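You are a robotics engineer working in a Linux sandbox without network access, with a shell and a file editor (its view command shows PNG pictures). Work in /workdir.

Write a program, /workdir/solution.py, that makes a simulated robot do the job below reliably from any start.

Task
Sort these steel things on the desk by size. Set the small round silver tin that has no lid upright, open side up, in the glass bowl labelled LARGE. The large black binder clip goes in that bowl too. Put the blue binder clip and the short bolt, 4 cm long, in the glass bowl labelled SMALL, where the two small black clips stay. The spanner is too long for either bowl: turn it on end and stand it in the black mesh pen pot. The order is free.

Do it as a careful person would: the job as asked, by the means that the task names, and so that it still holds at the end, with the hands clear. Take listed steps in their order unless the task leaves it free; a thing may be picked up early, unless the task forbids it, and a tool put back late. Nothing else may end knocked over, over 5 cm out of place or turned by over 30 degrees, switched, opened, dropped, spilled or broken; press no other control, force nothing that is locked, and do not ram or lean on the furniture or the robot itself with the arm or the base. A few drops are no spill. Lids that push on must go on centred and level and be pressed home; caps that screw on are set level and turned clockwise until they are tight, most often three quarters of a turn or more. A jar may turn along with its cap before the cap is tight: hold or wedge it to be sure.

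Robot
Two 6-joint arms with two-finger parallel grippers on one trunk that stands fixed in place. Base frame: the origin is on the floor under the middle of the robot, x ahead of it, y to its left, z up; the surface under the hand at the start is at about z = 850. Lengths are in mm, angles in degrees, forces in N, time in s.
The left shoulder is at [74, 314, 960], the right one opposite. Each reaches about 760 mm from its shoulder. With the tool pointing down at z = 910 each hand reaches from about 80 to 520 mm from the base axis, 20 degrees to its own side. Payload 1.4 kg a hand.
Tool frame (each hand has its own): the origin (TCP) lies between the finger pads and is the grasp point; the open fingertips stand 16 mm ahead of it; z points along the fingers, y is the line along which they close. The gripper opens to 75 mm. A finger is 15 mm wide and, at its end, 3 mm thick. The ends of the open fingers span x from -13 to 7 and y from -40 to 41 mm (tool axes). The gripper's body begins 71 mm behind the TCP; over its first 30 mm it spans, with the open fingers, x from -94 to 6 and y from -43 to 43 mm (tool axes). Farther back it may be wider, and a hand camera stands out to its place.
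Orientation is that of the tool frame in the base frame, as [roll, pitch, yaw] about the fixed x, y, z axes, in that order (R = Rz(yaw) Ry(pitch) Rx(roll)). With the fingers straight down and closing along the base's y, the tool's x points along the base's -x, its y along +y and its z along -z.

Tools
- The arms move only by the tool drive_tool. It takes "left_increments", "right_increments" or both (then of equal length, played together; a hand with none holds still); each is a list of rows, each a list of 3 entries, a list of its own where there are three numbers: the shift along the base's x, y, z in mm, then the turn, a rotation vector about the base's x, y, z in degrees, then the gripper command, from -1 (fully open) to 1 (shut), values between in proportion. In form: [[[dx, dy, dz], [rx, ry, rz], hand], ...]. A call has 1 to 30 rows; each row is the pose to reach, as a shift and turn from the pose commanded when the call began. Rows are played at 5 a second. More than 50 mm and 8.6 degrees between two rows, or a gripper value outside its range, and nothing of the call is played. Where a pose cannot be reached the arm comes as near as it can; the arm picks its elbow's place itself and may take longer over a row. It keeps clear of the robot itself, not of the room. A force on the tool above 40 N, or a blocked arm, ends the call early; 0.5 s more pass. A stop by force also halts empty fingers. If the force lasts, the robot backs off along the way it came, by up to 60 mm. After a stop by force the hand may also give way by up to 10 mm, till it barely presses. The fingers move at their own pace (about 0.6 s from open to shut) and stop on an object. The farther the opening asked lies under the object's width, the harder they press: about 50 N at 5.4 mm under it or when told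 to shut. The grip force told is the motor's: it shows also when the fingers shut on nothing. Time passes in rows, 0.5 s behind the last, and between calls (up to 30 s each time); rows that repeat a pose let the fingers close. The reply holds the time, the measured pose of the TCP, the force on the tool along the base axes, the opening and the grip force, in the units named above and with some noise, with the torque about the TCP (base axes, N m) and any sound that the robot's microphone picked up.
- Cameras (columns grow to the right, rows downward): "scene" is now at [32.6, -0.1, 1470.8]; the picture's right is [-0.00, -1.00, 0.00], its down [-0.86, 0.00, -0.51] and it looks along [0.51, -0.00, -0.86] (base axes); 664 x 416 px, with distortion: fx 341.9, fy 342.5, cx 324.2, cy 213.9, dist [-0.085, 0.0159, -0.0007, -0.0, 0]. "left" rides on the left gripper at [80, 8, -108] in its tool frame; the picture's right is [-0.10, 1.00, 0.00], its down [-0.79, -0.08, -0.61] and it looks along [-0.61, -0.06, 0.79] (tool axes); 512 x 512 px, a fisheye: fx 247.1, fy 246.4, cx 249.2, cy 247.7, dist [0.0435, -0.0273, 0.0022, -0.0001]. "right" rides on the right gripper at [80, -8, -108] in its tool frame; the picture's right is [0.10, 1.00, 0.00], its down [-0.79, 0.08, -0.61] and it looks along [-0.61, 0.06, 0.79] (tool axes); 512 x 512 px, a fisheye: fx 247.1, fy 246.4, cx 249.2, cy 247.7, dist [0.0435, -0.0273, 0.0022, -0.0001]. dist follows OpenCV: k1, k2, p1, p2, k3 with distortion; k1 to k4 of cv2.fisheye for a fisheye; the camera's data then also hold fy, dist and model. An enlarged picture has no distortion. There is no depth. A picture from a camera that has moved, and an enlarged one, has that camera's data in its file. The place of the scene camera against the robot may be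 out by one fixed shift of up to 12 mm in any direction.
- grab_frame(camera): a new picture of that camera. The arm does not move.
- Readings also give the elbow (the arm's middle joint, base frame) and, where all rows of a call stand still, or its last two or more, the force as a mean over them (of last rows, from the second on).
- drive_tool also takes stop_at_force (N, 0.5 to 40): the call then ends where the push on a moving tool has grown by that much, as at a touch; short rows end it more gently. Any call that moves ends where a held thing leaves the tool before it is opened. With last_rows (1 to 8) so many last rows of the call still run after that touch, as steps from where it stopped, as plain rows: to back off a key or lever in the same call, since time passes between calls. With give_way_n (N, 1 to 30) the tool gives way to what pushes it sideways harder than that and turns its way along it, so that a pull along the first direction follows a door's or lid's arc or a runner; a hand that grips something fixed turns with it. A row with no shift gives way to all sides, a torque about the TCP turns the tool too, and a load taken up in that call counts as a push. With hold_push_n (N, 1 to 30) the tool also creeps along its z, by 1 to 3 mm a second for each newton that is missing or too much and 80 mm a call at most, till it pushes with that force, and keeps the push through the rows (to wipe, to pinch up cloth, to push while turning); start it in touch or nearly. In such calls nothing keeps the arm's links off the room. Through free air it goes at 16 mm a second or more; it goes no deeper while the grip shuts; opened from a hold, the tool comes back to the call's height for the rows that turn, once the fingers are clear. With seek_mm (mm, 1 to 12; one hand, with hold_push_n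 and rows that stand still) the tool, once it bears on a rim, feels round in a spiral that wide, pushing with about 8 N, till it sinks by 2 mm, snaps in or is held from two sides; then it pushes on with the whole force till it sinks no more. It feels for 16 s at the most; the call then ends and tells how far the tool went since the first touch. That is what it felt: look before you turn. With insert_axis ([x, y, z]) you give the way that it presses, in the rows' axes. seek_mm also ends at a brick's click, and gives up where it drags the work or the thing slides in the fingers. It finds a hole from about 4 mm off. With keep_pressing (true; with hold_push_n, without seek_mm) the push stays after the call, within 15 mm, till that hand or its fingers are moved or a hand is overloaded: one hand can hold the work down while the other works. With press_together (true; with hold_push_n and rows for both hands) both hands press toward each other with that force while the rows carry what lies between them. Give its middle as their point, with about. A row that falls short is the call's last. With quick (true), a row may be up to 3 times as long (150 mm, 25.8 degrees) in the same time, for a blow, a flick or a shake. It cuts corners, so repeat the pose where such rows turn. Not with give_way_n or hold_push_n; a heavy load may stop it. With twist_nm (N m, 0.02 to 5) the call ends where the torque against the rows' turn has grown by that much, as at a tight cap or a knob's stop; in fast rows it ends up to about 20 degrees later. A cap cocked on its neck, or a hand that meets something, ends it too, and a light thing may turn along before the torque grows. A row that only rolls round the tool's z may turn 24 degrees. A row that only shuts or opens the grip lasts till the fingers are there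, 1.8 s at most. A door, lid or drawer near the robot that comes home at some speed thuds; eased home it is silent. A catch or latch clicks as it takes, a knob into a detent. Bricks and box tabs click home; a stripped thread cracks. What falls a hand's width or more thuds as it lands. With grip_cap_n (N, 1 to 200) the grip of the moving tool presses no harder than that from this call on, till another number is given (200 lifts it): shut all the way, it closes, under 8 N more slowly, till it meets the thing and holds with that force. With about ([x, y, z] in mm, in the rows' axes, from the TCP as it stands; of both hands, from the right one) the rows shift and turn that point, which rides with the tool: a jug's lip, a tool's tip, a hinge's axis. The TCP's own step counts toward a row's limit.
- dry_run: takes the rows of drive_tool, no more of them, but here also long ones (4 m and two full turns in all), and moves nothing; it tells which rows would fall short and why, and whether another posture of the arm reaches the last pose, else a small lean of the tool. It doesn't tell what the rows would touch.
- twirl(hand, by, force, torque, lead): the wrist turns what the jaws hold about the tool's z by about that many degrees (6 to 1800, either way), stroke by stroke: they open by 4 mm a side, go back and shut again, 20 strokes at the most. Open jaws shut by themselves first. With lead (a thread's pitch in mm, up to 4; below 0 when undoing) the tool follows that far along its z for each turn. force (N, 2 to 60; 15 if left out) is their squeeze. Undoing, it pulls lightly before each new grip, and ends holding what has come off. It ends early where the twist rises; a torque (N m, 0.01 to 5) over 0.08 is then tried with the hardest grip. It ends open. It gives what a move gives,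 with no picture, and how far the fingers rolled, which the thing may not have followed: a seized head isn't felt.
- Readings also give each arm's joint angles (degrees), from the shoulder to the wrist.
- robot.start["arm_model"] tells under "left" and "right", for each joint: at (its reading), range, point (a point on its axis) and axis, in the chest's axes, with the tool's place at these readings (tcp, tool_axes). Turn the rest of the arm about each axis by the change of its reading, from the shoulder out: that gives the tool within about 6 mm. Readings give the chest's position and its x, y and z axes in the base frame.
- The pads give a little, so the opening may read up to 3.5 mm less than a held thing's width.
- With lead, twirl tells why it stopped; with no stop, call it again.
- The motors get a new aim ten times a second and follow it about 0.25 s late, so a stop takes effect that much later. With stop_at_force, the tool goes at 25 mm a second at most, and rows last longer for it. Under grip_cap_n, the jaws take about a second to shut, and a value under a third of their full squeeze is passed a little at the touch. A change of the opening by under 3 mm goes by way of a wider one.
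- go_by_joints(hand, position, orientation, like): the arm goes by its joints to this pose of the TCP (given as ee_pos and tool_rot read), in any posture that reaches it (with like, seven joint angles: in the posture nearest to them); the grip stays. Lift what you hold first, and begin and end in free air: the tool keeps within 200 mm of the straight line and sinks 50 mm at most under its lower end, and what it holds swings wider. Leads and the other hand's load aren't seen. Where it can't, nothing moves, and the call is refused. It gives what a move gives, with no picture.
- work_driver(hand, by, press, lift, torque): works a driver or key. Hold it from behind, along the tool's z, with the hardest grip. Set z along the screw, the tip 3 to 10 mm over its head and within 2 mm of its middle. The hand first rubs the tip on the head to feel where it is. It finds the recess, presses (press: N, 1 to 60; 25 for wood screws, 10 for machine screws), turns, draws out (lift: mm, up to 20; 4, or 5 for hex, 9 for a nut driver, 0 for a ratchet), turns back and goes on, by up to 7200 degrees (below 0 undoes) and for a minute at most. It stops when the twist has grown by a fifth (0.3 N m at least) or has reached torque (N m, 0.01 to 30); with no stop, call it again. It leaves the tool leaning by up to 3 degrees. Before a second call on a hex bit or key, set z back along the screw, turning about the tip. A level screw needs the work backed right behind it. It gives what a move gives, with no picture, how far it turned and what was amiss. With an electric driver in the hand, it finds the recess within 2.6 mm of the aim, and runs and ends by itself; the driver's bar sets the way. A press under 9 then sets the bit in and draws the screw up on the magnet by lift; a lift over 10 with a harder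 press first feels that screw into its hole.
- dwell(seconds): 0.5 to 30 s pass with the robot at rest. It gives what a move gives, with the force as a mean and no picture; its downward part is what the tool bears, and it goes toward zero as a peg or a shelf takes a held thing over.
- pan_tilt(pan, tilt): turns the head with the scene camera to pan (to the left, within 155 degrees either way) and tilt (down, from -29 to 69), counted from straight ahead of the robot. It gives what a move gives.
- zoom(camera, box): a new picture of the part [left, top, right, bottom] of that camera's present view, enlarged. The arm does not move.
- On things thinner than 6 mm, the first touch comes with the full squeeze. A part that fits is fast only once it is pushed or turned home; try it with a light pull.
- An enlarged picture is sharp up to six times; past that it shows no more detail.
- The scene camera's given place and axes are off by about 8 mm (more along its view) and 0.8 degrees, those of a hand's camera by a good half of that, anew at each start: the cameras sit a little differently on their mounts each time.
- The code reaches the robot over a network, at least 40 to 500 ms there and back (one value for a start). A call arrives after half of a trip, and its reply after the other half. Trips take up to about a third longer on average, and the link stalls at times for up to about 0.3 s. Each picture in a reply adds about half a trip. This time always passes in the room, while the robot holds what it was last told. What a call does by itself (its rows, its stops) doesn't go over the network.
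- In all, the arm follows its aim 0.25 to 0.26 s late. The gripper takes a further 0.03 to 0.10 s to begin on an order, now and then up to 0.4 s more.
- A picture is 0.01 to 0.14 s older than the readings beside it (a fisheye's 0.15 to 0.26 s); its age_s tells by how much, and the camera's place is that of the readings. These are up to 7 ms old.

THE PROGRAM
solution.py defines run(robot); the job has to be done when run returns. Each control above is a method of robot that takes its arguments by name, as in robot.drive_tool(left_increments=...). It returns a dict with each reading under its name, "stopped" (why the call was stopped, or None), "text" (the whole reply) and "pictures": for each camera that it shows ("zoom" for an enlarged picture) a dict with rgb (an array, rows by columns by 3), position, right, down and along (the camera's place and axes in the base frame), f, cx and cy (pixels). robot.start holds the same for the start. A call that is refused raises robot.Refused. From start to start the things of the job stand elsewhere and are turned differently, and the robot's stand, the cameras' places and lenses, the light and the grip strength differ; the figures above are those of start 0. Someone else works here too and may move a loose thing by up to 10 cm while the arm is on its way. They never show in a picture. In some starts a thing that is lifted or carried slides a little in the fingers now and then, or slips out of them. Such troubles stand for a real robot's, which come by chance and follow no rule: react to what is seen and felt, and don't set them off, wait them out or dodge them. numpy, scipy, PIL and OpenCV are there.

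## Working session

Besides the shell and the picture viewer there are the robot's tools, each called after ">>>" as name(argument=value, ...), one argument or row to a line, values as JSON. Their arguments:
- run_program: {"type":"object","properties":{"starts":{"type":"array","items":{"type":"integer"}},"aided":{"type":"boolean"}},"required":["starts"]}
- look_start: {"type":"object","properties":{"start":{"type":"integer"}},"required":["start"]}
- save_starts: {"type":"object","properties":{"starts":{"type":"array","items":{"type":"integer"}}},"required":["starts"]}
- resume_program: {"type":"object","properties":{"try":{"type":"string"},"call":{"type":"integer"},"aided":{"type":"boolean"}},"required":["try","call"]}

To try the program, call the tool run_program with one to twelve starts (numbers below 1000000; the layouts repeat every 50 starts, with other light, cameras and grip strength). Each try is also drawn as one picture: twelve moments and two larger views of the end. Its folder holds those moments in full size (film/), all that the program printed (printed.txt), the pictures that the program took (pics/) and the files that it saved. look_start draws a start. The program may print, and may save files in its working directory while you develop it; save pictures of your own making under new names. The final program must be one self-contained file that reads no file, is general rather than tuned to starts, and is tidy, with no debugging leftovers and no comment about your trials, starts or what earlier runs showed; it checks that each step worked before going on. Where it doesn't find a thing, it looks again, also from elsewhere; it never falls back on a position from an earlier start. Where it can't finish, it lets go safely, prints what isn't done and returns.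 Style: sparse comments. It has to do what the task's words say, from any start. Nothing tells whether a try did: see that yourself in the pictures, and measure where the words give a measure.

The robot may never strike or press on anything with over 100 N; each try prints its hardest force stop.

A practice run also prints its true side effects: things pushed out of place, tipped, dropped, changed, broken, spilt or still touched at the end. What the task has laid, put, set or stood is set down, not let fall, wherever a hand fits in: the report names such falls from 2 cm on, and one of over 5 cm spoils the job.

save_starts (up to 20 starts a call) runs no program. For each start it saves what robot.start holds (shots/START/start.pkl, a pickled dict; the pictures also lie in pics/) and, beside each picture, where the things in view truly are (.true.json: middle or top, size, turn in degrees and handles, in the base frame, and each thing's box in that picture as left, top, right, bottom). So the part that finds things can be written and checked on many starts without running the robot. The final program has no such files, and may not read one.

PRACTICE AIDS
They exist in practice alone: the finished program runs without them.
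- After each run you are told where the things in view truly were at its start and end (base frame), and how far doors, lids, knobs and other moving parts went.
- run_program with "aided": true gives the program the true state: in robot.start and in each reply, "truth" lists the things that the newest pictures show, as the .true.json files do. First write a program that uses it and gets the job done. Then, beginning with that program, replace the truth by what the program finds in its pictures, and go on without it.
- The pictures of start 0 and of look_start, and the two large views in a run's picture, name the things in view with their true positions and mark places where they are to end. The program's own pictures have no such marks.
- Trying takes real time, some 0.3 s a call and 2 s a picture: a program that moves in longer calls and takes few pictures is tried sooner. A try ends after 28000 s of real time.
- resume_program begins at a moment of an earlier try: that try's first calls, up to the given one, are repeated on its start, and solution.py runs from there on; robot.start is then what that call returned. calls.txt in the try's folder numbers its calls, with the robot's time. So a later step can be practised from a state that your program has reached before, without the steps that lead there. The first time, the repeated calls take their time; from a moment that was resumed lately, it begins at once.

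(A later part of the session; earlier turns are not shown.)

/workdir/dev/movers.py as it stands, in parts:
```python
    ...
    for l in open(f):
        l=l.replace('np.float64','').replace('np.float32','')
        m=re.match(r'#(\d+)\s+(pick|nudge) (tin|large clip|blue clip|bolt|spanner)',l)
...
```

View /workdir/v/a.png

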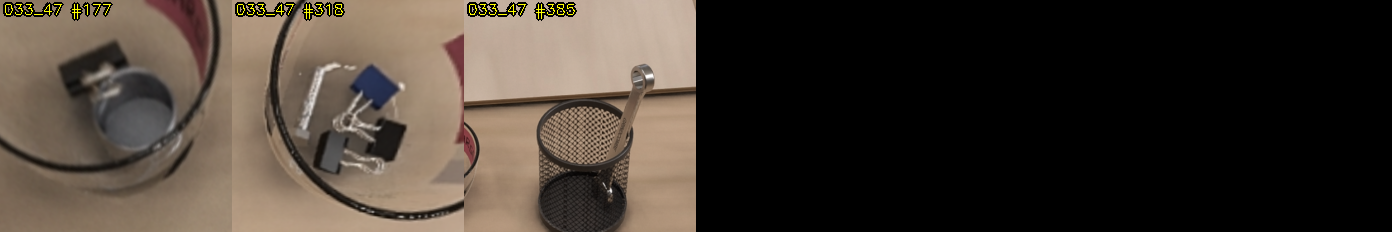

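>>> run_program(
  starts=[336,337,344,347,304,306,302,303,329,345,338,348],
)

```text
start 336: the program ran to its end; ended at 568 s after 420 calls; force stops 0; side effects: none; picture: runs/034_start336/film.png
truly, at the start (base frame, mm): silver disc tin middle [623.0, 269.0, 859.0], turned 148.0 degrees; LARGE bowl top [591.0, 154.0, 856.0], turned -111.0 degrees; large binder clip middle [492.0, 155.0, 857.0], turned 51.0 degrees; glass bowl middle [591.0, 154.0, 878.0], turned -111.0 degrees; glass bowl middle [524.0, -282.0, 878.0], turned -116.0 degrees; small bolt middle [430.0, -270.0, 856.0], turned -102.0 degrees; spanner middle [499.0, -43.0, 854.0], turned -64.0 degrees; pen pot middle [632.0, -45.0, 899.0], turned 177.0 degrees; large binder clip lever middle [470.0, 173.0, 857.0], turned to -0.0 degrees (shut 0.0, open 160.0); large binder clip lever middle [471.0, 173.0, 852.0], turned to -0.0 degrees (shut 0.0, open 160.0); large binder clip jaw middle [492.0, 156.0, 860.0], turned to -0.0 degrees (shut 0.0, open 38.0); blue binder clip jaw middle [628.0, -289.0, 856.0], turned to -0.0 degrees (shut 0.0, open 38.0); pick-up magnet middle [690.0, 370.0, 872.0], turned -90.0 degrees; kitchen scale tare button middle [714.0, 445.0, 869.0], slid to -0.0 (shut 0.0, open 2.0); foam screen wiper middle [730.0, -520.0, 865.0]; usb stick middle [700.0, -600.0, 854.0], turned -65.0 degrees
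truly, at the end (base frame, mm): silver disc tin middle [597.0, 144.0, 865.0], turned 144.0 degrees; LARGE bowl top [591.0, 154.0, 856.0], turned -110.0 degrees; large binder clip middle [602.0, 174.0, 868.0], turned 155.0 degrees; glass bowl middle [591.0, 154.0, 878.0], turned -110.0 degrees; glass bowl middle [523.0, -281.0, 878.0], turned -117.0 degrees; small bolt middle [509.0, -271.0, 862.0], turned -134.0 degrees; spanner middle [639.0, -28.0, 927.0], turned 70.0 degrees; pen pot middle [632.0, -45.0, 899.0], turned 177.0 degrees; small binder clip jaw middle [535.0, -303.0, 867.0], turned to -0.0 degrees (shut 0.0, open 38.0); blue binder clip jaw middle [542.0, -275.0, 862.0], turned to -0.0 degrees (shut 0.0, open 38.0)
truly, parts that move: large binder clip lever turns from 0 (shut) to 160 (open) degrees: -0 at the start, -0 to -0 on the way, -0 at the end; large binder clip lever turns from 0 (shut) to 160 (open) degrees: -0 at the start, -0 to -0 on the way, -0 at the end; large binder clip jaw turns from 0 (shut) to 38 (open) degrees: -0 at the start, -0 to -0 on the way, -0 at the end; blue binder clip jaw turns from 0 (shut) to 38 (open) degrees: -0 at the start, -0 to -0 on the way, -0 at the end; kitchen scale tare button slides from 0 (shut) to 2 (open) mm: -0 at the start, -0 to -0 on the way, -0 at the end; small binder clip jaw turns from 0 (shut) to 38 (open) degrees: -0 at the start, -0 to -0 on the way, -0 at the end; small binder clip lever turns from 0 (shut) to 160 (open) degrees: -0 at the start, -0 to -0 on the way, -0 at the end; small binder clip lever turns from 0 (shut) to 160 (open) degrees: -0 at the start, -0 to -0 on the way, -0 at the end
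Looking again: the right arm stopped: stopped in row 7 (right hand): the held thing left the tool; the commanded pose is now the measured one.

start 337: the program ran to its end; ended at 572 s after 379 calls; force stops 0; side effects: none; picture: runs/034_start337/film.png
truly, at the start (base frame, mm): silver disc tin middle [520.0, 278.0, 859.0], turned 96.0 degrees; LARGE bowl top [496.0, 68.0, 856.0], turned -89.0 degrees; large binder clip middle [393.0, 142.0, 857.0], turned 149.0 degrees; glass bowl middle [496.0, 68.0, 878.0], turned -89.0 degrees; blue binder clip middle [501.0, -262.0, 854.0], turned -66.0 degrees; glass bowl middle [388.0, -212.0, 878.0], turned 0.0 degrees; small bolt middle [306.0, -67.0, 856.0], turned -88.0 degrees; spanner middle [413.0, -50.0, 854.0], turned -176.0 degrees; pen pot middle [526.0, -177.0, 899.0], turned 96.0 degrees; small binder clip jaw middle [393.0, -213.0, 862.0], turned to -0.0 degrees (shut 0.0, open 38.0); small binder clip jaw middle [402.0, -192.0, 867.0], turned to -0.0 degrees (shut 0.0, open 38.0); blue binder clip jaw middle [502.0, -262.0, 856.0], turned to -0.0 degrees (shut 0.0, open 38.0); kitchen scale tare button middle [614.0, 445.0, 869.0], slid to -0.0 (shut 0.0, open 2.0); pick-up magnet middle [590.0, 370.0, 872.0], turned -90.0 degrees; cell tester middle [619.0, 675.0, 862.0], turned -90.0 degrees; cell tester test button middle [640.0, 644.0, 876.0], slid to -0.0 (shut 0.0, open 5.0)
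truly, at the end (base frame, mm): silver disc tin middle [505.0, 60.0, 865.0], turned 127.0 degrees; LARGE bowl top [496.0, 68.0, 856.0], turned -90.0 degrees; large binder clip middle [479.0, 81.0, 867.0], turned -128.0 degrees; glass bowl middle [496.0, 68.0, 878.0], turned -90.0 degrees; glass bowl middle [388.0, -212.0, 878.0], turned 0.0 degrees; small bolt middle [390.0, -227.0, 861.0], turned -172.0 degrees; spanner middle [540.0, -149.0, 939.0], turned -114.0 degrees; pen pot middle [526.0, -177.0, 899.0], turned 96.0 degrees; pick-up magnet middle [590.0, 370.0, 872.0], turned -90.0 degrees; kitchen scale tare button middle [614.0, 445.0, 869.0], slid to -0.0 (shut 0.0, open 2.0); blue binder clip jaw middle [369.0, -202.0, 862.0], turned to -0.0 degrees (shut 0.0, open 38.0); small binder clip jaw middle [389.0, -205.0, 862.0], turned to -0.0 degrees (shut 0.0, open 38.0); usb stick middle [600.0, -600.0, 854.0], turned -65.0 degrees; small binder clip jaw middle [400.0, -189.0, 867.0], turned to -0.0 degrees (shut 0.0, open 38.0); foam screen wiper middle [630.0, -520.0, 865.0]; cell tester test button middle [640.0, 644.0, 876.0], slid to -0.0 (shut 0.0, open 5.0)
truly, parts that move: small binder clip jaw turns from 0 (shut) to 38 (open) degrees: -0 at the start, -0 to -0 on the way, -0 at the end; small binder clip jaw turns from 0 (shut) to 38 (open) degrees: -0 at the start, -0 to -0 on the way, -0 at the end; blue binder clip jaw turns from 0 (shut) to 38 (open) degrees: -0 at the start, -0 to -0 on the way, -0 at the end; kitchen scale tare button slides from 0 (shut) to 2 (open) mm: -0 at the start, -0 to -0 on the way, -0 at the end; cell tester test button slides from 0 (shut) to 5 (open) mm: -0 at the start, -0 to -0 on the way, -0 at the end;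 small binder clip jaw turns from 0 (shut) to 38 (open) degrees: -0 at the start, -0 to -0 on the way, -0 at the end; small binder clip lever turns from 0 (shut) to 160 (open) degrees: -0 at the start, -0 to -0 on the way, -0 at the end; small binder clip lever turns from 0 (shut) to 160 (open) degrees: -0 at the start, -0 to -0 on the way, -0 at the end

start 344: the program ran to its end; ended at 555 s after 374 calls; force stops 0; side effects: none; picture: runs/034_start344/film.png
truly, at the start (base frame, mm): silver disc tin middle [527.0, 230.0, 859.0], turned 153.0 degrees; LARGE bowl top [595.0, -1.0, 856.0], turned 42.0 degrees; large binder clip middle [431.0, 109.0, 857.0], turned 158.0 degrees; glass bowl middle [595.0, -1.0, 878.0], turned 42.0 degrees; blue binder clip middle [482.0, -319.0, 854.0], turned -143.0 degrees; glass bowl middle [573.0, -265.0, 878.0], turned 165.0 degrees; small bolt middle [415.0, -226.0, 856.0], turned 88.0 degrees; spanner middle [467.0, -60.0, 854.0], turned 108.0 degrees; pen pot middle [610.0, -130.0, 899.0], turned -90.0 degrees; blue binder clip jaw middle [482.0, -319.0, 856.0], turned to -0.0 degrees (shut 0.0, open 38.0); blue binder clip lever middle [492.0, -332.0, 855.0], turned to -0.0 degrees (shut 0.0, open 160.0); blue binder clip lever middle [492.0, -332.0, 852.0], turned to -0.0 degrees (shut 0.0, open 160.0); large binder clip jaw middle [431.0, 108.0, 860.0], turned to -0.0 degrees (shut 0.0, open 38.0); large binder clip lever middle [421.0, 82.0, 857.0], turned to -0.0 degrees (shut 0.0, open 160.0); large binder clip lever middle [421.0, 83.0, 852.0], turned to -0.0 degrees (shut 0.0, open 160.0); pick-up magnet middle [690.0, 270.0, 872.0], turned -90.0 degrees
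truly, at the end (base frame, mm): silver disc tin middle [603.0, -7.0, 865.0], turned 53.0 degrees; LARGE bowl top [596.0, -2.0, 856.0], turned 43.0 degrees; large binder clip middle [621.0, -11.0, 879.0], turned 70.0 degrees; glass bowl middle [596.0, -2.0, 878.0], turned 43.0 degrees; blue binder clip middle [594.0, -261.0, 862.0], turned -132.0 degrees; glass bowl middle [576.0, -265.0, 878.0], turned 165.0 degrees; small bolt middle [582.0, -273.0, 862.0], turned 127.0 degrees; spanner middle [624.0, -119.0, 927.0], turned 46.0 degrees; pen pot middle [610.0, -130.0, 899.0], turned -90.0 degrees; small binder clip jaw middle [556.0, -276.0, 867.0], turned to -0.0 degrees (shut 0.0, open 38.0); blue binder clip lever middle [605.0, -271.0, 870.0], turned to -0.0 degrees (shut 0.0, open 160.0); blue binder clip jaw middle [593.0, -261.0, 864.0], turned to -0.0 degrees (shut 0.0, open 38.0); blue binder clip lever middle [605.0, -272.0, 867.0], turned to -0.0 degrees (shut 0.0, open 160.0)
truly, parts that move: blue binder clip jaw turns from 0 (shut) to 38 (open) degrees: -0 at the start, -0 to -0 on the way, -0 at the end; blue binder clip lever turns from 0 (shut) to 160 (open) degrees: -0 at the start, -0 to -0 on the way, -0 at the end; blue binder clip lever turns from 0 (shut) to 160 (open) degrees: -0 at the start, -0 to -0 on the way, -0 at the end; large binder clip jaw turns from 0 (shut) to 38 (open) degrees: -0 at the start, -0 to -0 on the way, -0 at the end; large binder clip lever turns from 0 (shut) to 160 (open) degrees: -0 at the start, -0 to -0 on the way, -0 at the end; large binder clip lever turns from 0 (shut) to 160 (open) degrees: -0 at the start, -0 to -0 on the way, -0 at the end; small binder clip jaw turns from 0 (shut) to 38 (open) degrees: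 -0 at the start, -0 to -0 on the way, -0 at the end; small binder clip lever turns from 0 (shut) to 160 (open) degrees: -0 at the start, -0 to -0 on the way, -0 at the end

start 347: the program ran to its end; ended at 518 s after 388 calls; force stops 0; side effects: none; picture: runs/034_start347/film.png
truly, at the start (base frame, mm): silver disc tin middle [627.0, 274.0, 859.0], turned -63.0 degrees; LARGE bowl top [629.0, 122.0, 856.0], turned -152.0 degrees; large binder clip middle [495.0, 279.0, 857.0], turned 71.0 degrees; glass bowl middle [629.0, 122.0, 878.0], turned -152.0 degrees; blue binder clip middle [613.0, -321.0, 854.0], turned 136.0 degrees; glass bowl middle [615.0, -211.0, 878.0], turned -179.0 degrees; small bolt middle [486.0, -234.0, 856.0], turned 9.0 degrees; spanner middle [497.0, 37.0, 854.0], turned -92.0 degrees; pen pot middle [609.0, -23.0, 899.0], turned 20.0 degrees; large binder clip lever middle [468.0, 289.0, 857.0], turned to -0.0 degrees (shut 0.0, open 160.0); large binder clip lever middle [468.0, 289.0, 852.0], turned to -0.0 degrees (shut 0.0, open 160.0); large binder clip jaw middle [494.0, 280.0, 860.0], turned to -0.0 degrees (shut 0.0, open 38.0); blue binder clip lever middle [601.0, -333.0, 855.0], turned to -0.0 degrees (shut 0.0, open 160.0); blue binder clip jaw middle [613.0, -321.0, 856.0], turned to -0.0 degrees (shut 0.0, open 38.0); pick-up magnet middle [740.0, 420.0, 872.0], turned -90.0 degrees; kitchen scale tare button middle [764.0, 495.0, 869.0], slid to -0.0 (shut 0.0, open 2.0)
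truly, at the end (base frame, mm): silver disc tin middle [636.0, 118.0, 865.0], turned -58.0 degrees; LARGE bowl top [629.0, 122.0, 856.0], turned -152.0 degrees; large binder clip middle [654.0, 112.0, 879.0], turned 69.0 degrees; glass bowl middle [629.0, 122.0, 878.0], turned -152.0 degrees; glass bowl middle [615.0, -210.0, 878.0], turned -179.0 degrees; small bolt middle [617.0, -197.0, 861.0], turned 4.0 degrees; spanner middle [592.0, -20.0, 926.0], turned -12.0 degrees; pen pot middle [609.0, -23.0, 899.0], turned 19.0 degrees; small binder clip jaw middle [602.0, -231.0, 867.0], turned to -0.0 degrees (shut 0.0, open 38.0)
truly, parts that move: large binder clip lever turns from 0 (shut) to 160 (open) degrees: -0 at the start, -0 to -0 on the way, -0 at the end; large binder clip lever turns from 0 (shut) to 160 (open) degrees: -0 at the start, -0 to -0 on the way, -0 at the end; large binder clip jaw turns from 0 (shut) to 38 (open) degrees: -0 at the start, -0 to -0 on the way, -0 at the end; blue binder clip lever turns from 0 (shut) to 160 (open) degrees: -0 at the start, -0 to -0 on the way, -0 at the end; blue binder clip jaw turns from 0 (shut) to 38 (open) degrees: -0 at the start, -0 to -0 on the way, -0 at the end; kitchen scale tare button slides from 0 (shut) to 2 (open) mm: -0 at the start, -0 to -0 on the way, -0 at the end; blue binder clip lever turns from 0 (shut) to 160 (open) degrees: -0 at the start, -0 to -0 on the way, -0 at the end; blue binder clip lever turns from 0 (shut) to 160 (open) degrees: -0 at the start, -0 to -0 on the way, -0 at the end

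start 304: the program ran to its end; ended at 521 s after 370 calls; force stops 0; side effects: none; picture: runs/034_start304/film.png
truly, at the start (base frame, mm): silver disc tin middle [481.0, 268.0, 859.0], turned -160.0 degrees; LARGE bowl top [650.0, 170.0, 856.0], turned -90.0 degrees; large binder clip middle [564.0, 190.0, 857.0], turned -117.0 degrees; glass bowl middle [650.0, 170.0, 878.0], turned -90.0 degrees; blue binder clip middle [501.0, -128.0, 854.0], turned 2.0 degrees; glass bowl middle [660.0, -234.0, 878.0], turned 179.0 degrees; small bolt middle [463.0, -77.0, 856.0], turned 67.0 degrees; spanner middle [520.0, 20.0, 854.0], turned -90.0 degrees; pen pot middle [634.0, 23.0, 899.0], turned 44.0 degrees; blue binder clip jaw middle [501.0, -128.0, 856.0], turned to -0.0 degrees (shut 0.0, open 38.0); blue binder clip lever middle [500.0, -111.0, 855.0], turned to -0.0 degrees (shut 0.0, open 160.0); foam screen wiper middle [780.0, -470.0, 865.0]; usb stick middle [750.0, -550.0, 854.0], turned -65.0 degrees; large binder clip jaw middle [565.0, 189.0, 860.0], turned to -0.0 degrees (shut 0.0, open 38.0); pick-up magnet middle [740.0, 420.0, 872.0], turned -90.0 degrees
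truly, at the end (base frame, mm): silver disc tin middle [660.0, 163.0, 865.0], turned -159.0 degrees; glass bowl middle [650.0, 170.0, 878.0], turned -90.0 degrees; glass bowl middle [661.0, -234.0, 878.0], turned 179.0 degrees; spanner middle [618.0, 29.0, 926.0], turned -21.0 degrees; pen pot middle [634.0, 23.0, 899.0], turned 44.0 degrees
truly, parts that move: blue binder clip jaw turns from 0 (shut) to 38 (open) degrees: -0 at the start, -0 to -0 on the way, -0 at the end; blue binder clip lever turns from 0 (shut) to 160 (open) degrees: -0 at the start, -0 to -0 on the way, -0 at the end; large binder clip jaw turns from 0 (shut) to 38 (open) degrees: -0 at the start, -0 to -0 on the way, -0 at the end; large binder clip lever turns from 0 (shut) to 160 (open) degrees: -0 at the start, -0 to -0 on the way, -0 at the end; large binder clip lever turns from 0 (shut) to 160 (open) degrees: -0 at the start, -0 to -0 on the way, -0 at the end; blue binder clip lever turns from 0 (shut) to 160 (open) degrees: -0 at the start, -0 to -0 on the way, -0 at the end; blue binder clip lever turns from 0 (shut) to 160 (open) degrees: -0 at the start, -0 to -0 on the way, -0 at the end; kitchen scale tare button slides from 0 (shut) to 2 (open) mm: -0 at the start, -0 to -0 on the way, -0 at the end

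start 306: the program ran to its end; ended at 583 s after 378 calls; force stops 0; side effects: none; picture: runs/034_start306/film.png
truly, at the start (base frame, mm): silver disc tin middle [463.0, 220.0, 859.0], turned -18.0 degrees; LARGE bowl top [570.0, 112.0, 856.0], turned 84.0 degrees; large binder clip middle [532.0, 7.0, 857.0], turned -170.0 degrees; glass bowl middle [570.0, 112.0, 878.0], turned 84.0 degrees; blue binder clip middle [433.0, -297.0, 854.0], turned -121.0 degrees; glass bowl middle [581.0, -201.0, 878.0], turned 62.0 degrees; small bolt middle [476.0, -151.0, 856.0], turned 29.0 degrees; spanner middle [442.0, 21.0, 854.0], turned 117.0 degrees; pen pot middle [622.0, -29.0, 899.0], turned 78.0 degrees; blue binder clip jaw middle [433.0, -297.0, 856.0], turned to -0.0 degrees (shut 0.0, open 38.0); blue binder clip lever middle [447.0, -306.0, 855.0], turned to -0.0 degrees (shut 0.0, open 160.0); blue binder clip lever middle [447.0, -306.0, 852.0], turned to -0.0 degrees (shut 0.0, open 160.0); small binder clip jaw middle [584.0, -197.0, 862.0], turned to -0.0 degrees (shut 0.0, open 38.0); pick-up magnet middle [690.0, 370.0, 872.0], turned -90.0 degrees; large binder clip lever middle [537.0, -21.0, 857.0], turned to -0.0 degrees (shut 0.0, open 160.0); large binder clip lever middle [537.0, -21.0, 852.0], turned to -0.0 degrees (shut 0.0, open 160.0)
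truly, at the end (base frame, mm): silver disc tin middle [580.0, 106.0, 865.0], turned -18.0 degrees; LARGE bowl top [570.0, 112.0, 856.0], turned 84.0 degrees; large binder clip middle [554.0, 120.0, 867.0], turned -128.0 degrees; glass bowl middle [570.0, 112.0, 878.0], turned 84.0 degrees; glass bowl middle [583.0, -203.0, 878.0], turned 64.0 degrees; small bolt middle [574.0, -210.0, 862.0], turned -24.0 degrees; spanner middle [640.0, -5.0, 939.0], turned -137.0 degrees; pen pot middle [622.0, -29.0, 899.0], turned 78.0 degrees
truly, parts that move: blue binder clip jaw turns from 0 (shut) to 38 (open) degrees: -0 at the start, -0 to -0 on the way, -0 at the end; blue binder clip lever turns from 0 (shut) to 160 (open) degrees: -0 at the start, -0 to -0 on the way, -0 at the end; blue binder clip lever turns from 0 (shut) to 160 (open) degrees: -0 at the start, -0 to -0 on the way, 0 at the end; small binder clip jaw turns from 0 (shut) to 38 (open) degrees: -0 at the start, -0 to -0 on the way, -0 at the end; large binder clip lever turns from 0 (shut) to 160 (open) degrees: -0 at the start, -0 to -0 on the way, -0 at the end; large binder clip lever turns from 0 (shut) to 160 (open) degrees: -0 at the start, -0 to -0 on the way, -0 at the end; large binder clip jaw turns from 0 (shut) to 38 (open) degrees: -0 at the start, -0 to -0 on the way, -0 at the end; small binder clip lever turns from 0 (shut) to 160 (open) degrees: -0 at the start, -0 to -0 on the way, -0 at the end

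start 302: the program ran to its end; ended at 578 s after 399 calls; force stops 0; side effects: none; picture: runs/034_start302/film.png
truly, at the start (base frame, mm): silver disc tin middle [428.0, 299.0, 859.0], turned -14.0 degrees; LARGE bowl top [613.0, 110.0, 856.0], turned 6.0 degrees; large binder clip middle [560.0, 236.0, 857.0], turned -79.0 degrees; glass bowl middle [613.0, 110.0, 878.0], turned 6.0 degrees; blue binder clip middle [420.0, -159.0, 854.0], turned -34.0 degrees; glass bowl middle [530.0, -229.0, 878.0], turned 76.0 degrees; small bolt middle [431.0, -260.0, 856.0], turned -173.0 degrees; spanner middle [486.0, 3.0, 854.0], turned 114.0 degrees; pen pot middle [613.0, -45.0, 899.0], turned 12.0 degrees; blue binder clip jaw middle [420.0, -159.0, 856.0], turned to -0.0 degrees (shut 0.0, open 38.0); small binder clip jaw middle [532.0, -224.0, 862.0], turned to -0.0 degrees (shut 0.0, open 38.0); blue binder clip lever middle [430.0, -145.0, 855.0], turned to -0.0 degrees (shut 0.0, open 160.0); blue binder clip lever middle [429.0, -145.0, 852.0], turned to -0.0 degrees (shut 0.0, open 160.0); large binder clip jaw middle [561.0, 236.0, 860.0], turned to -0.0 degrees (shut 0.0, open 38.0); large binder clip lever middle [588.0, 241.0, 857.0], turned to -0.0 degrees (shut 0.0, open 160.0); large binder clip lever middle [587.0, 241.0, 852.0], turned to -0.0 degrees (shut 0.0, open 160.0)
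truly, at the end (base frame, mm): silver disc tin middle [622.0, 103.0, 865.0], turned -40.0 degrees; LARGE bowl top [613.0, 110.0, 856.0], turned 7.0 degrees; large binder clip middle [590.0, 117.0, 872.0], turned -105.0 degrees; glass bowl middle [613.0, 110.0, 878.0], turned 7.0 degrees; glass bowl middle [531.0, -230.0, 878.0], turned 76.0 degrees; small bolt middle [517.0, -242.0, 861.0], turned 139.0 degrees; spanner middle [628.0, -37.0, 926.0], turned -154.0 degrees; pen pot middle [613.0, -45.0, 899.0], turned 12.0 degrees; blue binder clip jaw middle [550.0, -244.0, 864.0], turned to -0.0 degrees (shut 0.0, open 38.0)
truly, parts that move: blue binder clip jaw turns from 0 (shut) to 38 (open) degrees: -0 at the start, -0 to -0 on the way, -0 at the end; small binder clip jaw turns from 0 (shut) to 38 (open) degrees: -0 at the start, -0 to -0 on the way, -0 at the end; blue binder clip lever turns from 0 (shut) to 160 (open) degrees: -0 at the start, -0 to -0 on the way, -0 at the end; blue binder clip lever turns from 0 (shut) to 160 (open) degrees: -0 at the start, -0 to -0 on the way, -0 at the end; large binder clip jaw turns from 0 (shut) to 38 (open) degrees: -0 at the start, -0 to -0 on the way, -0 at the end; large binder clip lever turns from 0 (shut) to 160 (open) degrees: -0 at the start, -0 to -0 on the way, -0 at the end; large binder clip lever turns from 0 (shut) to 160 (open) degrees: -0 at the start, -0 to -0 on the way, 0 at the end; large binder clip lever turns from 0 (shut) to 160 (open) degrees: -0 at the start, -0 to -0 on the way, -0 at the end
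Looking again: the spanner could not be pinned down.

start 303: the program ran to its end; ended at 545 s after 389 calls; force stops 0; side effects: none; picture: runs/034_start303/film.png
truly, at the start (base frame, mm): silver disc tin middle [536.0, 367.0, 859.0], turned 171.0 degrees; LARGE bowl top [594.0, 156.0, 856.0], turned 122.0 degrees; large binder clip middle [440.0, 173.0, 857.0], turned -135.0 degrees; glass bowl middle [594.0, 156.0, 878.0], turned 122.0 degrees; glass bowl middle [578.0, -250.0, 878.0], turned -180.0 degrees; small bolt middle [503.0, -150.0, 856.0], turned 28.0 degrees; spanner middle [454.0, 37.0, 854.0], turned -115.0 degrees; pen pot middle [626.0, 6.0, 899.0], turned -79.0 degrees; blue binder clip lever middle [487.0, -228.0, 855.0], turned to -0.0 degrees (shut 0.0, open 160.0); blue binder clip lever middle [487.0, -228.0, 852.0], turned to -0.0 degrees (shut 0.0, open 160.0); blue binder clip jaw middle [483.0, -212.0, 856.0], turned to -0.0 degrees (shut 0.0, open 38.0); foam screen wiper middle [730.0, -470.0, 865.0]; large binder clip jaw middle [441.0, 172.0, 860.0], turned to -0.0 degrees (shut 0.0, open 38.0); pick-up magnet middle [690.0, 420.0, 872.0], turned -90.0 degrees; usb stick middle [700.0, -550.0, 854.0], turned -65.0 degrees; kitchen scale tare button middle [714.0, 495.0, 869.0], slid to -0.0 (shut 0.0, open 2.0)
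truly, at the end (base frame, mm): silver disc tin middle [604.0, 150.0, 865.0], turned 171.0 degrees; LARGE bowl top [594.0, 156.0, 856.0], turned 122.0 degrees; glass bowl middle [594.0, 156.0, 878.0], turned 122.0 degrees; glass bowl middle [577.0, -249.0, 878.0], turned 180.0 degrees; spanner middle [642.0, -2.0, 927.0], turned -17.0 degrees; pen pot middle [626.0, 6.0, 899.0], turned -79.0 degrees; pick-up magnet middle [690.0, 420.0, 872.0], turned -90.0 degrees; blue binder clip jaw middle [600.0, -251.0, 862.0], turned to -0.0 degrees (shut 0.0, open 38.0); usb stick middle [700.0, -550.0, 854.0], turned -65.0 degrees; kitchen scale tare button middle [714.0, 495.0, 869.0], slid to -0.0 (shut 0.0, open 2.0)
truly, parts that move: blue binder clip lever turns from 0 (shut) to 160 (open) degrees: -0 at the start, -0 to -0 on the way, -0 at the end; blue binder clip lever turns from 0 (shut) to 160 (open) degrees: -0 at the start, -0 to -0 on the way, -0 at the end; blue binder clip jaw turns from 0 (shut) to 38 (open) degrees: -0 at the start, -0 to -0 on the way, -0 at the end; large binder clip jaw turns from 0 (shut) to 38 (open) degrees: -0 at the start, -0 to -0 on the way, -0 at the end; kitchen scale tare button slides from 0 (shut) to 2 (open) mm: -0 at the start, -0 to -0 on the way, -0 at the end; large binder clip lever turns from 0 (shut) to 160 (open) degrees: -0 at the start, -0 to -0 on the way, -0 at the end; large binder clip lever turns from 0 (shut) to 160 (open) degrees: -0 at the start, -0 to -0 on the way, -0 at the end; small binder clip jaw turns from 0 (shut) to 38 (open) degrees: -0 at the start, -0 to -0 on the way, -0 at the end
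Looking again: the rim of a bowl is not where it was.

start 329: the program ran to its end; ended at 606 s after 365 calls; force stops 0; side effects: none; picture: runs/034_start329/film.png
truly, at the start (base frame, mm): silver disc tin middle [631.0, 367.0, 859.0], turned 172.0 degrees; LARGE bowl top [590.0, 203.0, 856.0], turned 31.0 degrees; large binder clip middle [465.0, 321.0, 857.0], turned -13.0 degrees; glass bowl middle [590.0, 203.0, 878.0], turned 31.0 degrees; blue binder clip middle [547.0, -234.0, 854.0], turned 162.0 degrees; glass bowl middle [596.0, -152.0, 878.0], turned -86.0 degrees; small bolt middle [498.0, -170.0, 856.0], turned -81.0 degrees; spanner middle [460.0, 47.0, 854.0], turned 103.0 degrees; pen pot middle [551.0, 54.0, 899.0], turned -5.0 degrees; blue binder clip jaw middle [547.0, -235.0, 856.0], turned to -0.0 degrees (shut 0.0, open 38.0); small binder clip jaw middle [617.0, -165.0, 867.0], turned to -0.0 degrees (shut 0.0, open 38.0); large binder clip lever middle [471.0, 349.0, 857.0], turned to -0.0 degrees (shut 0.0, open 160.0); large binder clip lever middle [471.0, 348.0, 852.0], turned to -0.0 degrees (shut 0.0, open 160.0); large binder clip jaw middle [465.0, 322.0, 860.0], turned to -0.0 degrees (shut 0.0, open 38.0); foam screen wiper middle [730.0, -420.0, 865.0]; usb stick middle [700.0, -500.0, 854.0], turned -65.0 degrees
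truly, at the end (base frame, mm): silver disc tin middle [596.0, 213.0, 865.0], turned -159.0 degrees; LARGE bowl top [590.0, 203.0, 856.0], turned 31.0 degrees; large binder clip middle [591.0, 184.0, 867.0], turned 2.0 degrees; glass bowl middle [590.0, 203.0, 878.0], turned 31.0 degrees; blue binder clip middle [602.0, -134.0, 861.0], turned -32.0 degrees; glass bowl middle [596.0, -142.0, 878.0], turned -95.0 degrees; small bolt middle [587.0, -132.0, 862.0], turned 48.0 degrees; spanner middle [568.0, 81.0, 940.0], turned -113.0 degrees; pen pot middle [551.0, 54.0, 899.0], turned -5.0 degrees; pick-up magnet middle [690.0, 470.0, 872.0], turned -90.0 degrees
truly, parts that move: blue binder clip jaw turns from 0 (shut) to 38 (open) degrees: -0 at the start, -0 to -0 on the way, -0 at the end; small binder clip jaw turns from 0 (shut) to 38 (open) degrees: -0 at the start, -0 to -0 on the way, -0 at the end; large binder clip lever turns from 0 (shut) to 160 (open) degrees: -0 at the start, -0 to -0 on the way, -0 at the end; large binder clip lever turns from 0 (shut) to 160 (open) degrees: -0 at the start, -0 to -0 on the way, -0 at the end; large binder clip jaw turns from 0 (shut) to 38 (open) degrees: -0 at the start, -0 to -0 on the way, -0 at the end; blue binder clip lever turns from 0 (shut) to 160 (open) degrees: -0 at the start, -0 to -0 on the way, -0 at the end; blue binder clip lever turns from 0 (shut) to 160 (open) degrees: -0 at the start, -0 to -0 on the way, -0 at the end; small binder clip jaw turns from 0 (shut) to 38 (open) degrees: -0 at the start, -0 to -0 on the way, -0 at the end

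start 345: the program ran to its end; ended at 603 s after 388 calls; force stops 0; side effects: none; picture: runs/034_start345/film.png
truly, at the start (base frame, mm): silver disc tin middle [562.0, 315.0, 859.0], turned -20.0 degrees; LARGE bowl top [600.0, 220.0, 856.0], turned -90.0 degrees; large binder clip middle [518.0, 183.0, 857.0], turned 58.0 degrees; glass bowl middle [600.0, 220.0, 878.0], turned -90.0 degrees; blue binder clip middle [442.0, -300.0, 854.0], turned -123.0 degrees; glass bowl middle [561.0, -76.0, 878.0], turned 97.0 degrees; small bolt middle [421.0, -48.0, 856.0], turned -67.0 degrees; spanner middle [421.0, 81.0, 854.0], turned 99.0 degrees; pen pot middle [602.0, 62.0, 899.0], turned 177.0 degrees; blue binder clip jaw middle [442.0, -300.0, 856.0], turned to -0.0 degrees (shut 0.0, open 38.0); blue binder clip lever middle [456.0, -309.0, 855.0], turned to -0.0 degrees (shut 0.0, open 160.0); blue binder clip lever middle [456.0, -309.0, 852.0], turned to -0.0 degrees (shut 0.0, open 160.0); small binder clip jaw middle [561.0, -71.0, 862.0], turned to -0.0 degrees (shut 0.0, open 38.0); foam screen wiper middle [730.0, -420.0, 865.0]; usb stick middle [700.0, -500.0, 854.0], turned -65.0 degrees; pick-up magnet middle [690.0, 470.0, 872.0], turned -90.0 degrees
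truly, at the end (base frame, mm): silver disc tin middle [609.0, 212.0, 865.0], turned 30.0 degrees; LARGE bowl top [600.0, 220.0, 856.0], turned -90.0 degrees; large binder clip middle [618.0, 237.0, 878.0], turned 145.0 degrees; glass bowl middle [600.0, 220.0, 878.0], turned -90.0 degrees; blue binder clip middle [573.0, -69.0, 861.0], turned -101.0 degrees; glass bowl middle [562.0, -77.0, 878.0], turned 98.0 degrees; small bolt middle [564.0, -89.0, 862.0], turned 11.0 degrees; spanner middle [604.0, 30.0, 938.0], turned 76.0 degrees; pen pot middle [602.0, 62.0, 899.0], turned 177.0 degrees; pick-up magnet middle [690.0, 470.0, 872.0], turned -90.0 degrees; large binder clip jaw middle [618.0, 236.0, 881.0], turned to -0.0 degrees (shut 0.0, open 38.0)
truly, parts that move: blue binder clip jaw turns from 0 (shut) to 38 (open) degrees: -0 at the start, -0 to -0 on the way, -0 at the end; blue binder clip lever turns from 0 (shut) to 160 (open) degrees: -0 at the start, -0 to -0 on the way, -0 at the end; blue binder clip lever turns from 0 (shut) to 160 (open) degrees: -0 at the start, -0 to -0 on the way, -0 at the end; small binder clip jaw turns from 0 (shut) to 38 (open) degrees: -0 at the start, -0 to -0 on the way, -0 at the end; large binder clip lever turns from 0 (shut) to 160 (open) degrees: -0 at the start, -0 to -0 on the way, -0 at the end; large binder clip lever turns from 0 (shut) to 160 (open) degrees: -0 at the start, -0 to -0 on the way, -0 at the end; large binder clip lever turns from 0 (shut) to 160 (open) degrees: -0 at the start, -0 to -0 on the way, -0 at the end; large binder clip jaw turns from 0 (shut) to 38 (open) degrees: -0 at the start, -0 to -0 on the way, -0 at the end

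start 338: the program did not end by itself; ended at 419 s after 297 calls; force stops 0; side effects: stock bolt was dropped, not set down; small bolt was let fall 7 cm into its place; picture: runs/034_start338/film.png
truly, at the start (base frame, mm): silver disc tin middle [492.0, 296.0, 859.0], turned 152.0 degrees; LARGE bowl top [590.0, 175.0, 856.0], turned 27.0 degrees; large binder clip middle [421.0, 265.0, 857.0], turned 8.0 degrees; glass bowl middle [590.0, 175.0, 878.0], turned 27.0 degrees; glass bowl middle [587.0, -182.0, 878.0], turned 1.0 degrees; small bolt middle [501.0, -142.0, 856.0], turned -93.0 degrees; spanner middle [431.0, -22.0, 854.0], turned 71.0 degrees; pen pot middle [574.0, -8.0, 899.0], turned -131.0 degrees; blue binder clip jaw middle [524.0, -273.0, 856.0], turned to -0.0 degrees (shut 0.0, open 38.0); small binder clip jaw middle [600.0, -162.0, 867.0], turned to -0.0 degrees (shut 0.0, open 38.0); large binder clip lever middle [417.0, 293.0, 857.0], turned to -0.0 degrees (shut 0.0, open 160.0); large binder clip lever middle [417.0, 293.0, 852.0], turned to -0.0 degrees (shut 0.0, open 160.0); large binder clip jaw middle [420.0, 266.0, 860.0], turned to -0.0 degrees (shut 0.0, open 38.0); foam screen wiper middle [730.0, -520.0, 865.0]; kitchen scale tare button middle [714.0, 445.0, 869.0], slid to -0.0 (shut 0.0, open 2.0); pick-up magnet middle [690.0, 370.0, 872.0], turned -90.0 degrees
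truly, at the end (base frame, mm): silver disc tin middle [602.0, 175.0, 865.0], turned -119.0 degrees; LARGE bowl top [590.0, 175.0, 856.0], turned 27.0 degrees; large binder clip middle [572.0, 176.0, 867.0], turned -83.0 degrees; glass bowl middle [590.0, 175.0, 878.0], turned 27.0 degrees; glass bowl middle [587.0, -182.0, 878.0], turned 1.0 degrees; small bolt middle [516.0, -176.0, 854.0], turned -11.0 degrees; spanner middle [431.0, -22.0, 854.0], turned 71.0 degrees; pen pot middle [574.0, -8.0, 899.0], turned -131.0 degrees
truly, parts that move: blue binder clip jaw turns from 0 (shut) to 38 (open) degrees: -0 at the start, -0 to -0 on the way, -0 at the end; small binder clip jaw turns from 0 (shut) to 38 (open) degrees: -0 at the start, -0 to -0 on the way, -0 at the end; large binder clip lever turns from 0 (shut) to 160 (open) degrees: -0 at the start, -0 to -0 on the way, -0 at the end; large binder clip lever turns from 0 (shut) to 160 (open) degrees: -0 at the start, -0 to -0 on the way, -0 at the end; large binder clip jaw turns from 0 (shut) to 38 (open) degrees: -0 at the start, -0 to -0 on the way, -0 at the end; kitchen scale tare button slides from 0 (shut) to 2 (open) mm: -0 at the start, -0 to -0 on the way, -0 at the end; blue binder clip lever turns from 0 (shut) to 160 (open) degrees: -0 at the start, -0 to -0 on the way, -0 at the end; blue binder clip lever turns from 0 (shut) to 160 (open) degrees: -0 at the start, -0 to -0 on the way, -0 at the end
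Looking again: the right arm stopped: stopped in row 10 (right hand): the held thing left the tool; the commanded pose is now the measured one.

start 348: the program ran to its end; ended at 602 s after 395 calls; force stops 0; side effects: none; picture: runs/034_start348/film.png
truly, at the start (base frame, mm): silver disc tin middle [437.0, 266.0, 859.0], turned 85.0 degrees; LARGE bowl top [586.0, 296.0, 856.0], turned 44.0 degrees; large binder clip middle [421.0, 187.0, 856.0], turned 63.0 degrees; glass bowl middle [586.0, 296.0, 878.0], turned 44.0 degrees; blue binder clip middle [410.0, -227.0, 854.0], turned 160.0 degrees; glass bowl middle [581.0, -136.0, 878.0], turned -58.0 degrees; small bolt middle [439.0, -135.0, 856.0], turned 142.0 degrees; spanner middle [463.0, 45.0, 854.0], turned -71.0 degrees; pen pot middle [621.0, 51.0, 899.0], turned -90.0 degrees; blue binder clip lever middle [404.0, -243.0, 855.0], turned to -0.0 degrees (shut 0.0, open 160.0); blue binder clip lever middle [404.0, -243.0, 852.0], turned to -0.0 degrees (shut 0.0, open 160.0); blue binder clip jaw middle [410.0, -228.0, 856.0], turned to -0.0 degrees (shut 0.0, open 38.0); small binder clip middle [582.0, -141.0, 860.0], turned -77.0 degrees; small binder clip jaw middle [605.0, -137.0, 867.0], turned to -0.0 degrees (shut 0.0, open 38.0); foam screen wiper middle [730.0, -470.0, 865.0]; large binder clip lever middle [395.0, 200.0, 855.0], turned to -0.0 degrees (shut 0.0, open 160.0)
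truly, at the end (base frame, mm): silver disc tin middle [585.0, 285.0, 865.0], turned -3.0 degrees; LARGE bowl top [586.0, 297.0, 856.0], turned 44.0 degrees; large binder clip middle [593.0, 314.0, 867.0], turned 150.0 degrees; glass bowl middle [586.0, 297.0, 878.0], turned 44.0 degrees; blue binder clip middle [589.0, -117.0, 860.0], turned 128.0 degrees; glass bowl middle [581.0, -136.0, 878.0], turned -58.0 degrees; small bolt middle [589.0, -150.0, 860.0], turned -154.0 degrees; spanner middle [593.0, 61.0, 939.0], turned -38.0 degrees; pen pot middle [619.0, 51.0, 899.0], turned -91.0 degrees; large binder clip jaw middle [594.0, 316.0, 871.0], turned to -0.0 degrees (shut 0.0, open 38.0); usb stick middle [700.0, -550.0, 854.0], turned -65.0 degrees
truly, parts that move: blue binder clip lever turns from 0 (shut) to 160 (open) degrees: -0 at the start, -0 to -0 on the way, -0 at the end; blue binder clip lever turns from 0 (shut) to 160 (open) degrees: -0 at the start, -0 to -0 on the way, -0 at the end; blue binder clip jaw turns from 0 (shut) to 38 (open) degrees: -0 at the start, -0 to -0 on the way, -0 at the end; small binder clip jaw turns from 0 (shut) to 38 (open) degrees: -0 at the start, -0 to -0 on the way, -0 at the end; large binder clip lever turns from 0 (shut) to 160 (open) degrees: -0 at the start, -0 to -0 on the way, -0 at the end; large binder clip lever turns from 0 (shut) to 160 (open) degrees: -0 at the start, -0 to -0 on the way, -0 at the end; large binder clip lever turns from 0 (shut) to 160 (open) degrees: -0 at the start, -0 to -0 on the way, -0 at the end; large binder clip jaw turns from 0 (shut) to 38 (open) degrees: -0 at the start, -0 to -0 on the way, -0 at the end
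Looking again: the rim of a pot is not where it was.
```

```bash
cd /workdir; ls runs/034_start338; cat runs/034_start338/printed.txt; tail -32 runs/034_start338/calls.txt | tr '\n' ';'; echo; tail -32 runs/034_start338/dev.txt | sed "s/np.float64//g; s/'//g" | cut -c1-220; ls runs/034_start338/pics | grep png | tail -14 | tr '\n' ' '; ls -l --time-style=full-iso runs/034_start338/dev.txt runs/034_start338/calls.txt runs/034_start345/calls.txt runs/034_start348/calls.txt; dmesg 2>/dev/null | tail -5; free -m
```

```text
calls.txt
dev.txt
film
film.png
pics
printed.txt
solution.py
Looking again: the right arm stopped: stopped in row 10 (right hand): the held thing left the tool; the commanded pose is now the measured one.
266 384.4 s grab_frame;267 386.2 s drive_tool;268 387.2 s drive_tool;269 388.2 s drive_tool;270 389.3 s drive_tool;271 390.3 s drive_tool;272 391.2 s drive_tool;273 392.0 s drive_tool;274 392.9 s drive_tool;275 393.9 s drive_tool;276 394.7 s drive_tool;277 395.6 s drive_tool;278 396.4 s drive_tool;279 397.2 s drive_tool;280 398.1 s drive_tool;281 398.9 s drive_tool;282 401.1 s drive_tool;283 403.0 s drive_tool;284 405.9 s drive_tool;285 407.1 s dwell;286 408.1 s drive_tool;287 409.2 s drive_tool;288 410.4 s drive_tool;289 412.2 s drive_tool;290 413.5 s drive_tool;291 417.7 s drive_tool;292 417.8 s zoom;293 418.0 s zoom;294 418.2 s zoom;295 418.4 s zoom;296 418.5 s zoom;297 418.7 s zoom;
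#247    sign blue clip 1092.75
#255        search spanner [([430.0, -24.0], 0.61, (0.0))]
#255        search bolt [([497.0, -144.0], 0.47, (0.0))]
#256    empty 0
#257  survey {left: [591.0, 172.0], right: [584.0, -184.0], pot: [570.0, -11.0]} {spanner: ([430.0, -22.0], 70, 0.63), bolt: ([496.0, -144.0], -95, 0.53)}
#257  pick bolt right c14 ypr(-95 -10 10) o27 -> c34 ypr(40 22 0) o13 gap4 [ 12.9   6.5  10.9 -18.4  18.4]
#262    look right 0.83 [-0.5  0.1 -1.1] [-0.4 -0.1 -0.3]
#262          refit 12 29 [-0.7 -0.3  0.1 -1.8 -0.5 -3.  -1.4 -1.1  6.3  8.  -2.5  3.2  0.2 -0.2  0.4  0.   0.1  0.5  0.8]
#262          rest [-0.1  0.   0.1] [-0.1  0.   0.1]
#263    vessel left True [((0.97), (1.0), (0.1))]
#263    vessel right True [((1.0), (0.69), (0.4))]
#263    vessel pot True [((0.82), (1.0), (0.8)), ((0.63), (0.6), (1.0))]
#266    look right 0.84 [-0.6 -0.2  0.2] [-0.1 -0.3 -0.1]
#266          refit 13 30 [-0.7 -0.4  0.1 -1.9 -0.5 -3.  -1.1 -1.2  6.9  7.9 -2.5  3.1  0.2 -0.2  0.4  0.1  0.1  0.5  0.8]
#266          rest [-0.2 -0.2  0.3] [-0.2 -0.2  0.2]
#266    seen [ 0.  -3.5] 0.0 0.54 0.78
#266    near spanner 0.67 0.66
#269           lower 15.0 11.0 2.1 [ 1.5  0.1 34.3] [ 0.3 -0.6 -0.2]
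#270           lower 15.0 14.0 6.1 [-1.2  0.4 20.2] [ 0.  -0.1  0.1]
#271           lower 8.5 10.1 7.0 [ 0.5 -0.6 10.1] [ 0.1  0.2 -0.1]
#272           lower 2.5 0.3 5.4 [0.4 0.1 9.8] [-0.1  0.   0.2]
#273           lower 2.3 3.5 7.6 [ 0.4 -0.3  6.4] [-0.1 -0.1  0.1]
#274           lower 2.0 3.3 6.4 [-0.5  0.7  3.1] [-0.1  0.2  0.1]
#275           lower 2.0 0.4 5.1 [-0.2 -0.6  2.7] [-0.1  0.3  0.1]
#276           lower 2.0 0.1 6.7 [-0.8  0.4  2.6] [-0.1 -0.1 -0. ]
#277           lower 2.0 -0.0 8.6 [-0.6 -0.7  2.6] [-0.1 -0.1 -0.1]
#278           lower 2.0 0.0 10.6 [-0.6  0.3  2.6] [ 0.  -0.1 -0. ]
#279           lower 2.0 0.1 12.6 [-0.4 -0.2  2.5] [ 0.  -0.1 -0.1]
#280           lower 2.0 0.1 14.6 [-0.6  0.5  2.4] [ 0.5  0.2 -0. ]
#281    down 2.9 [-0.8  0.5  2.9] [ 0.6  0.2 -0. ]
#282    width 5.4
#284 !! Looking again: the right arm stopped: stopped in row 10 (right hand): the held thing left the tool; the commanded pose is now the measured one.
290_zoom.png 291_zoom.png 292_zoom.png 293_zoom.png 295_zoom.png 300_right.png 301_zoom.png 304_right.png 332_zoom.png 333_zoom.png 334_zoom.png 335_zoom.png 336_zoom.png 337_zoom.png -rw-r--r-- 1 agent agent  6194 1970-01-01 00:00:00.000000000 +0000 runs/034_start338/calls.txt
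-rw-r--r-- 1 agent agent 18220 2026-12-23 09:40:05.026928858 +0000 runs/034_start338/dev.txt
-rw-r--r-- 1 agent agent  8222 1970-01-01 00:00:00.000000000 +0000 runs/034_start345/calls.txt
-rw-r--r-- 1 agent agent  8317 1970-01-01 00:00:00.000000000 +0000 runs/034_start348/calls.txt
               total        used        free      shared  buff/cache   available
Mem:            3984         297        3751          13         120        3687
Swap:              0           0           0
```

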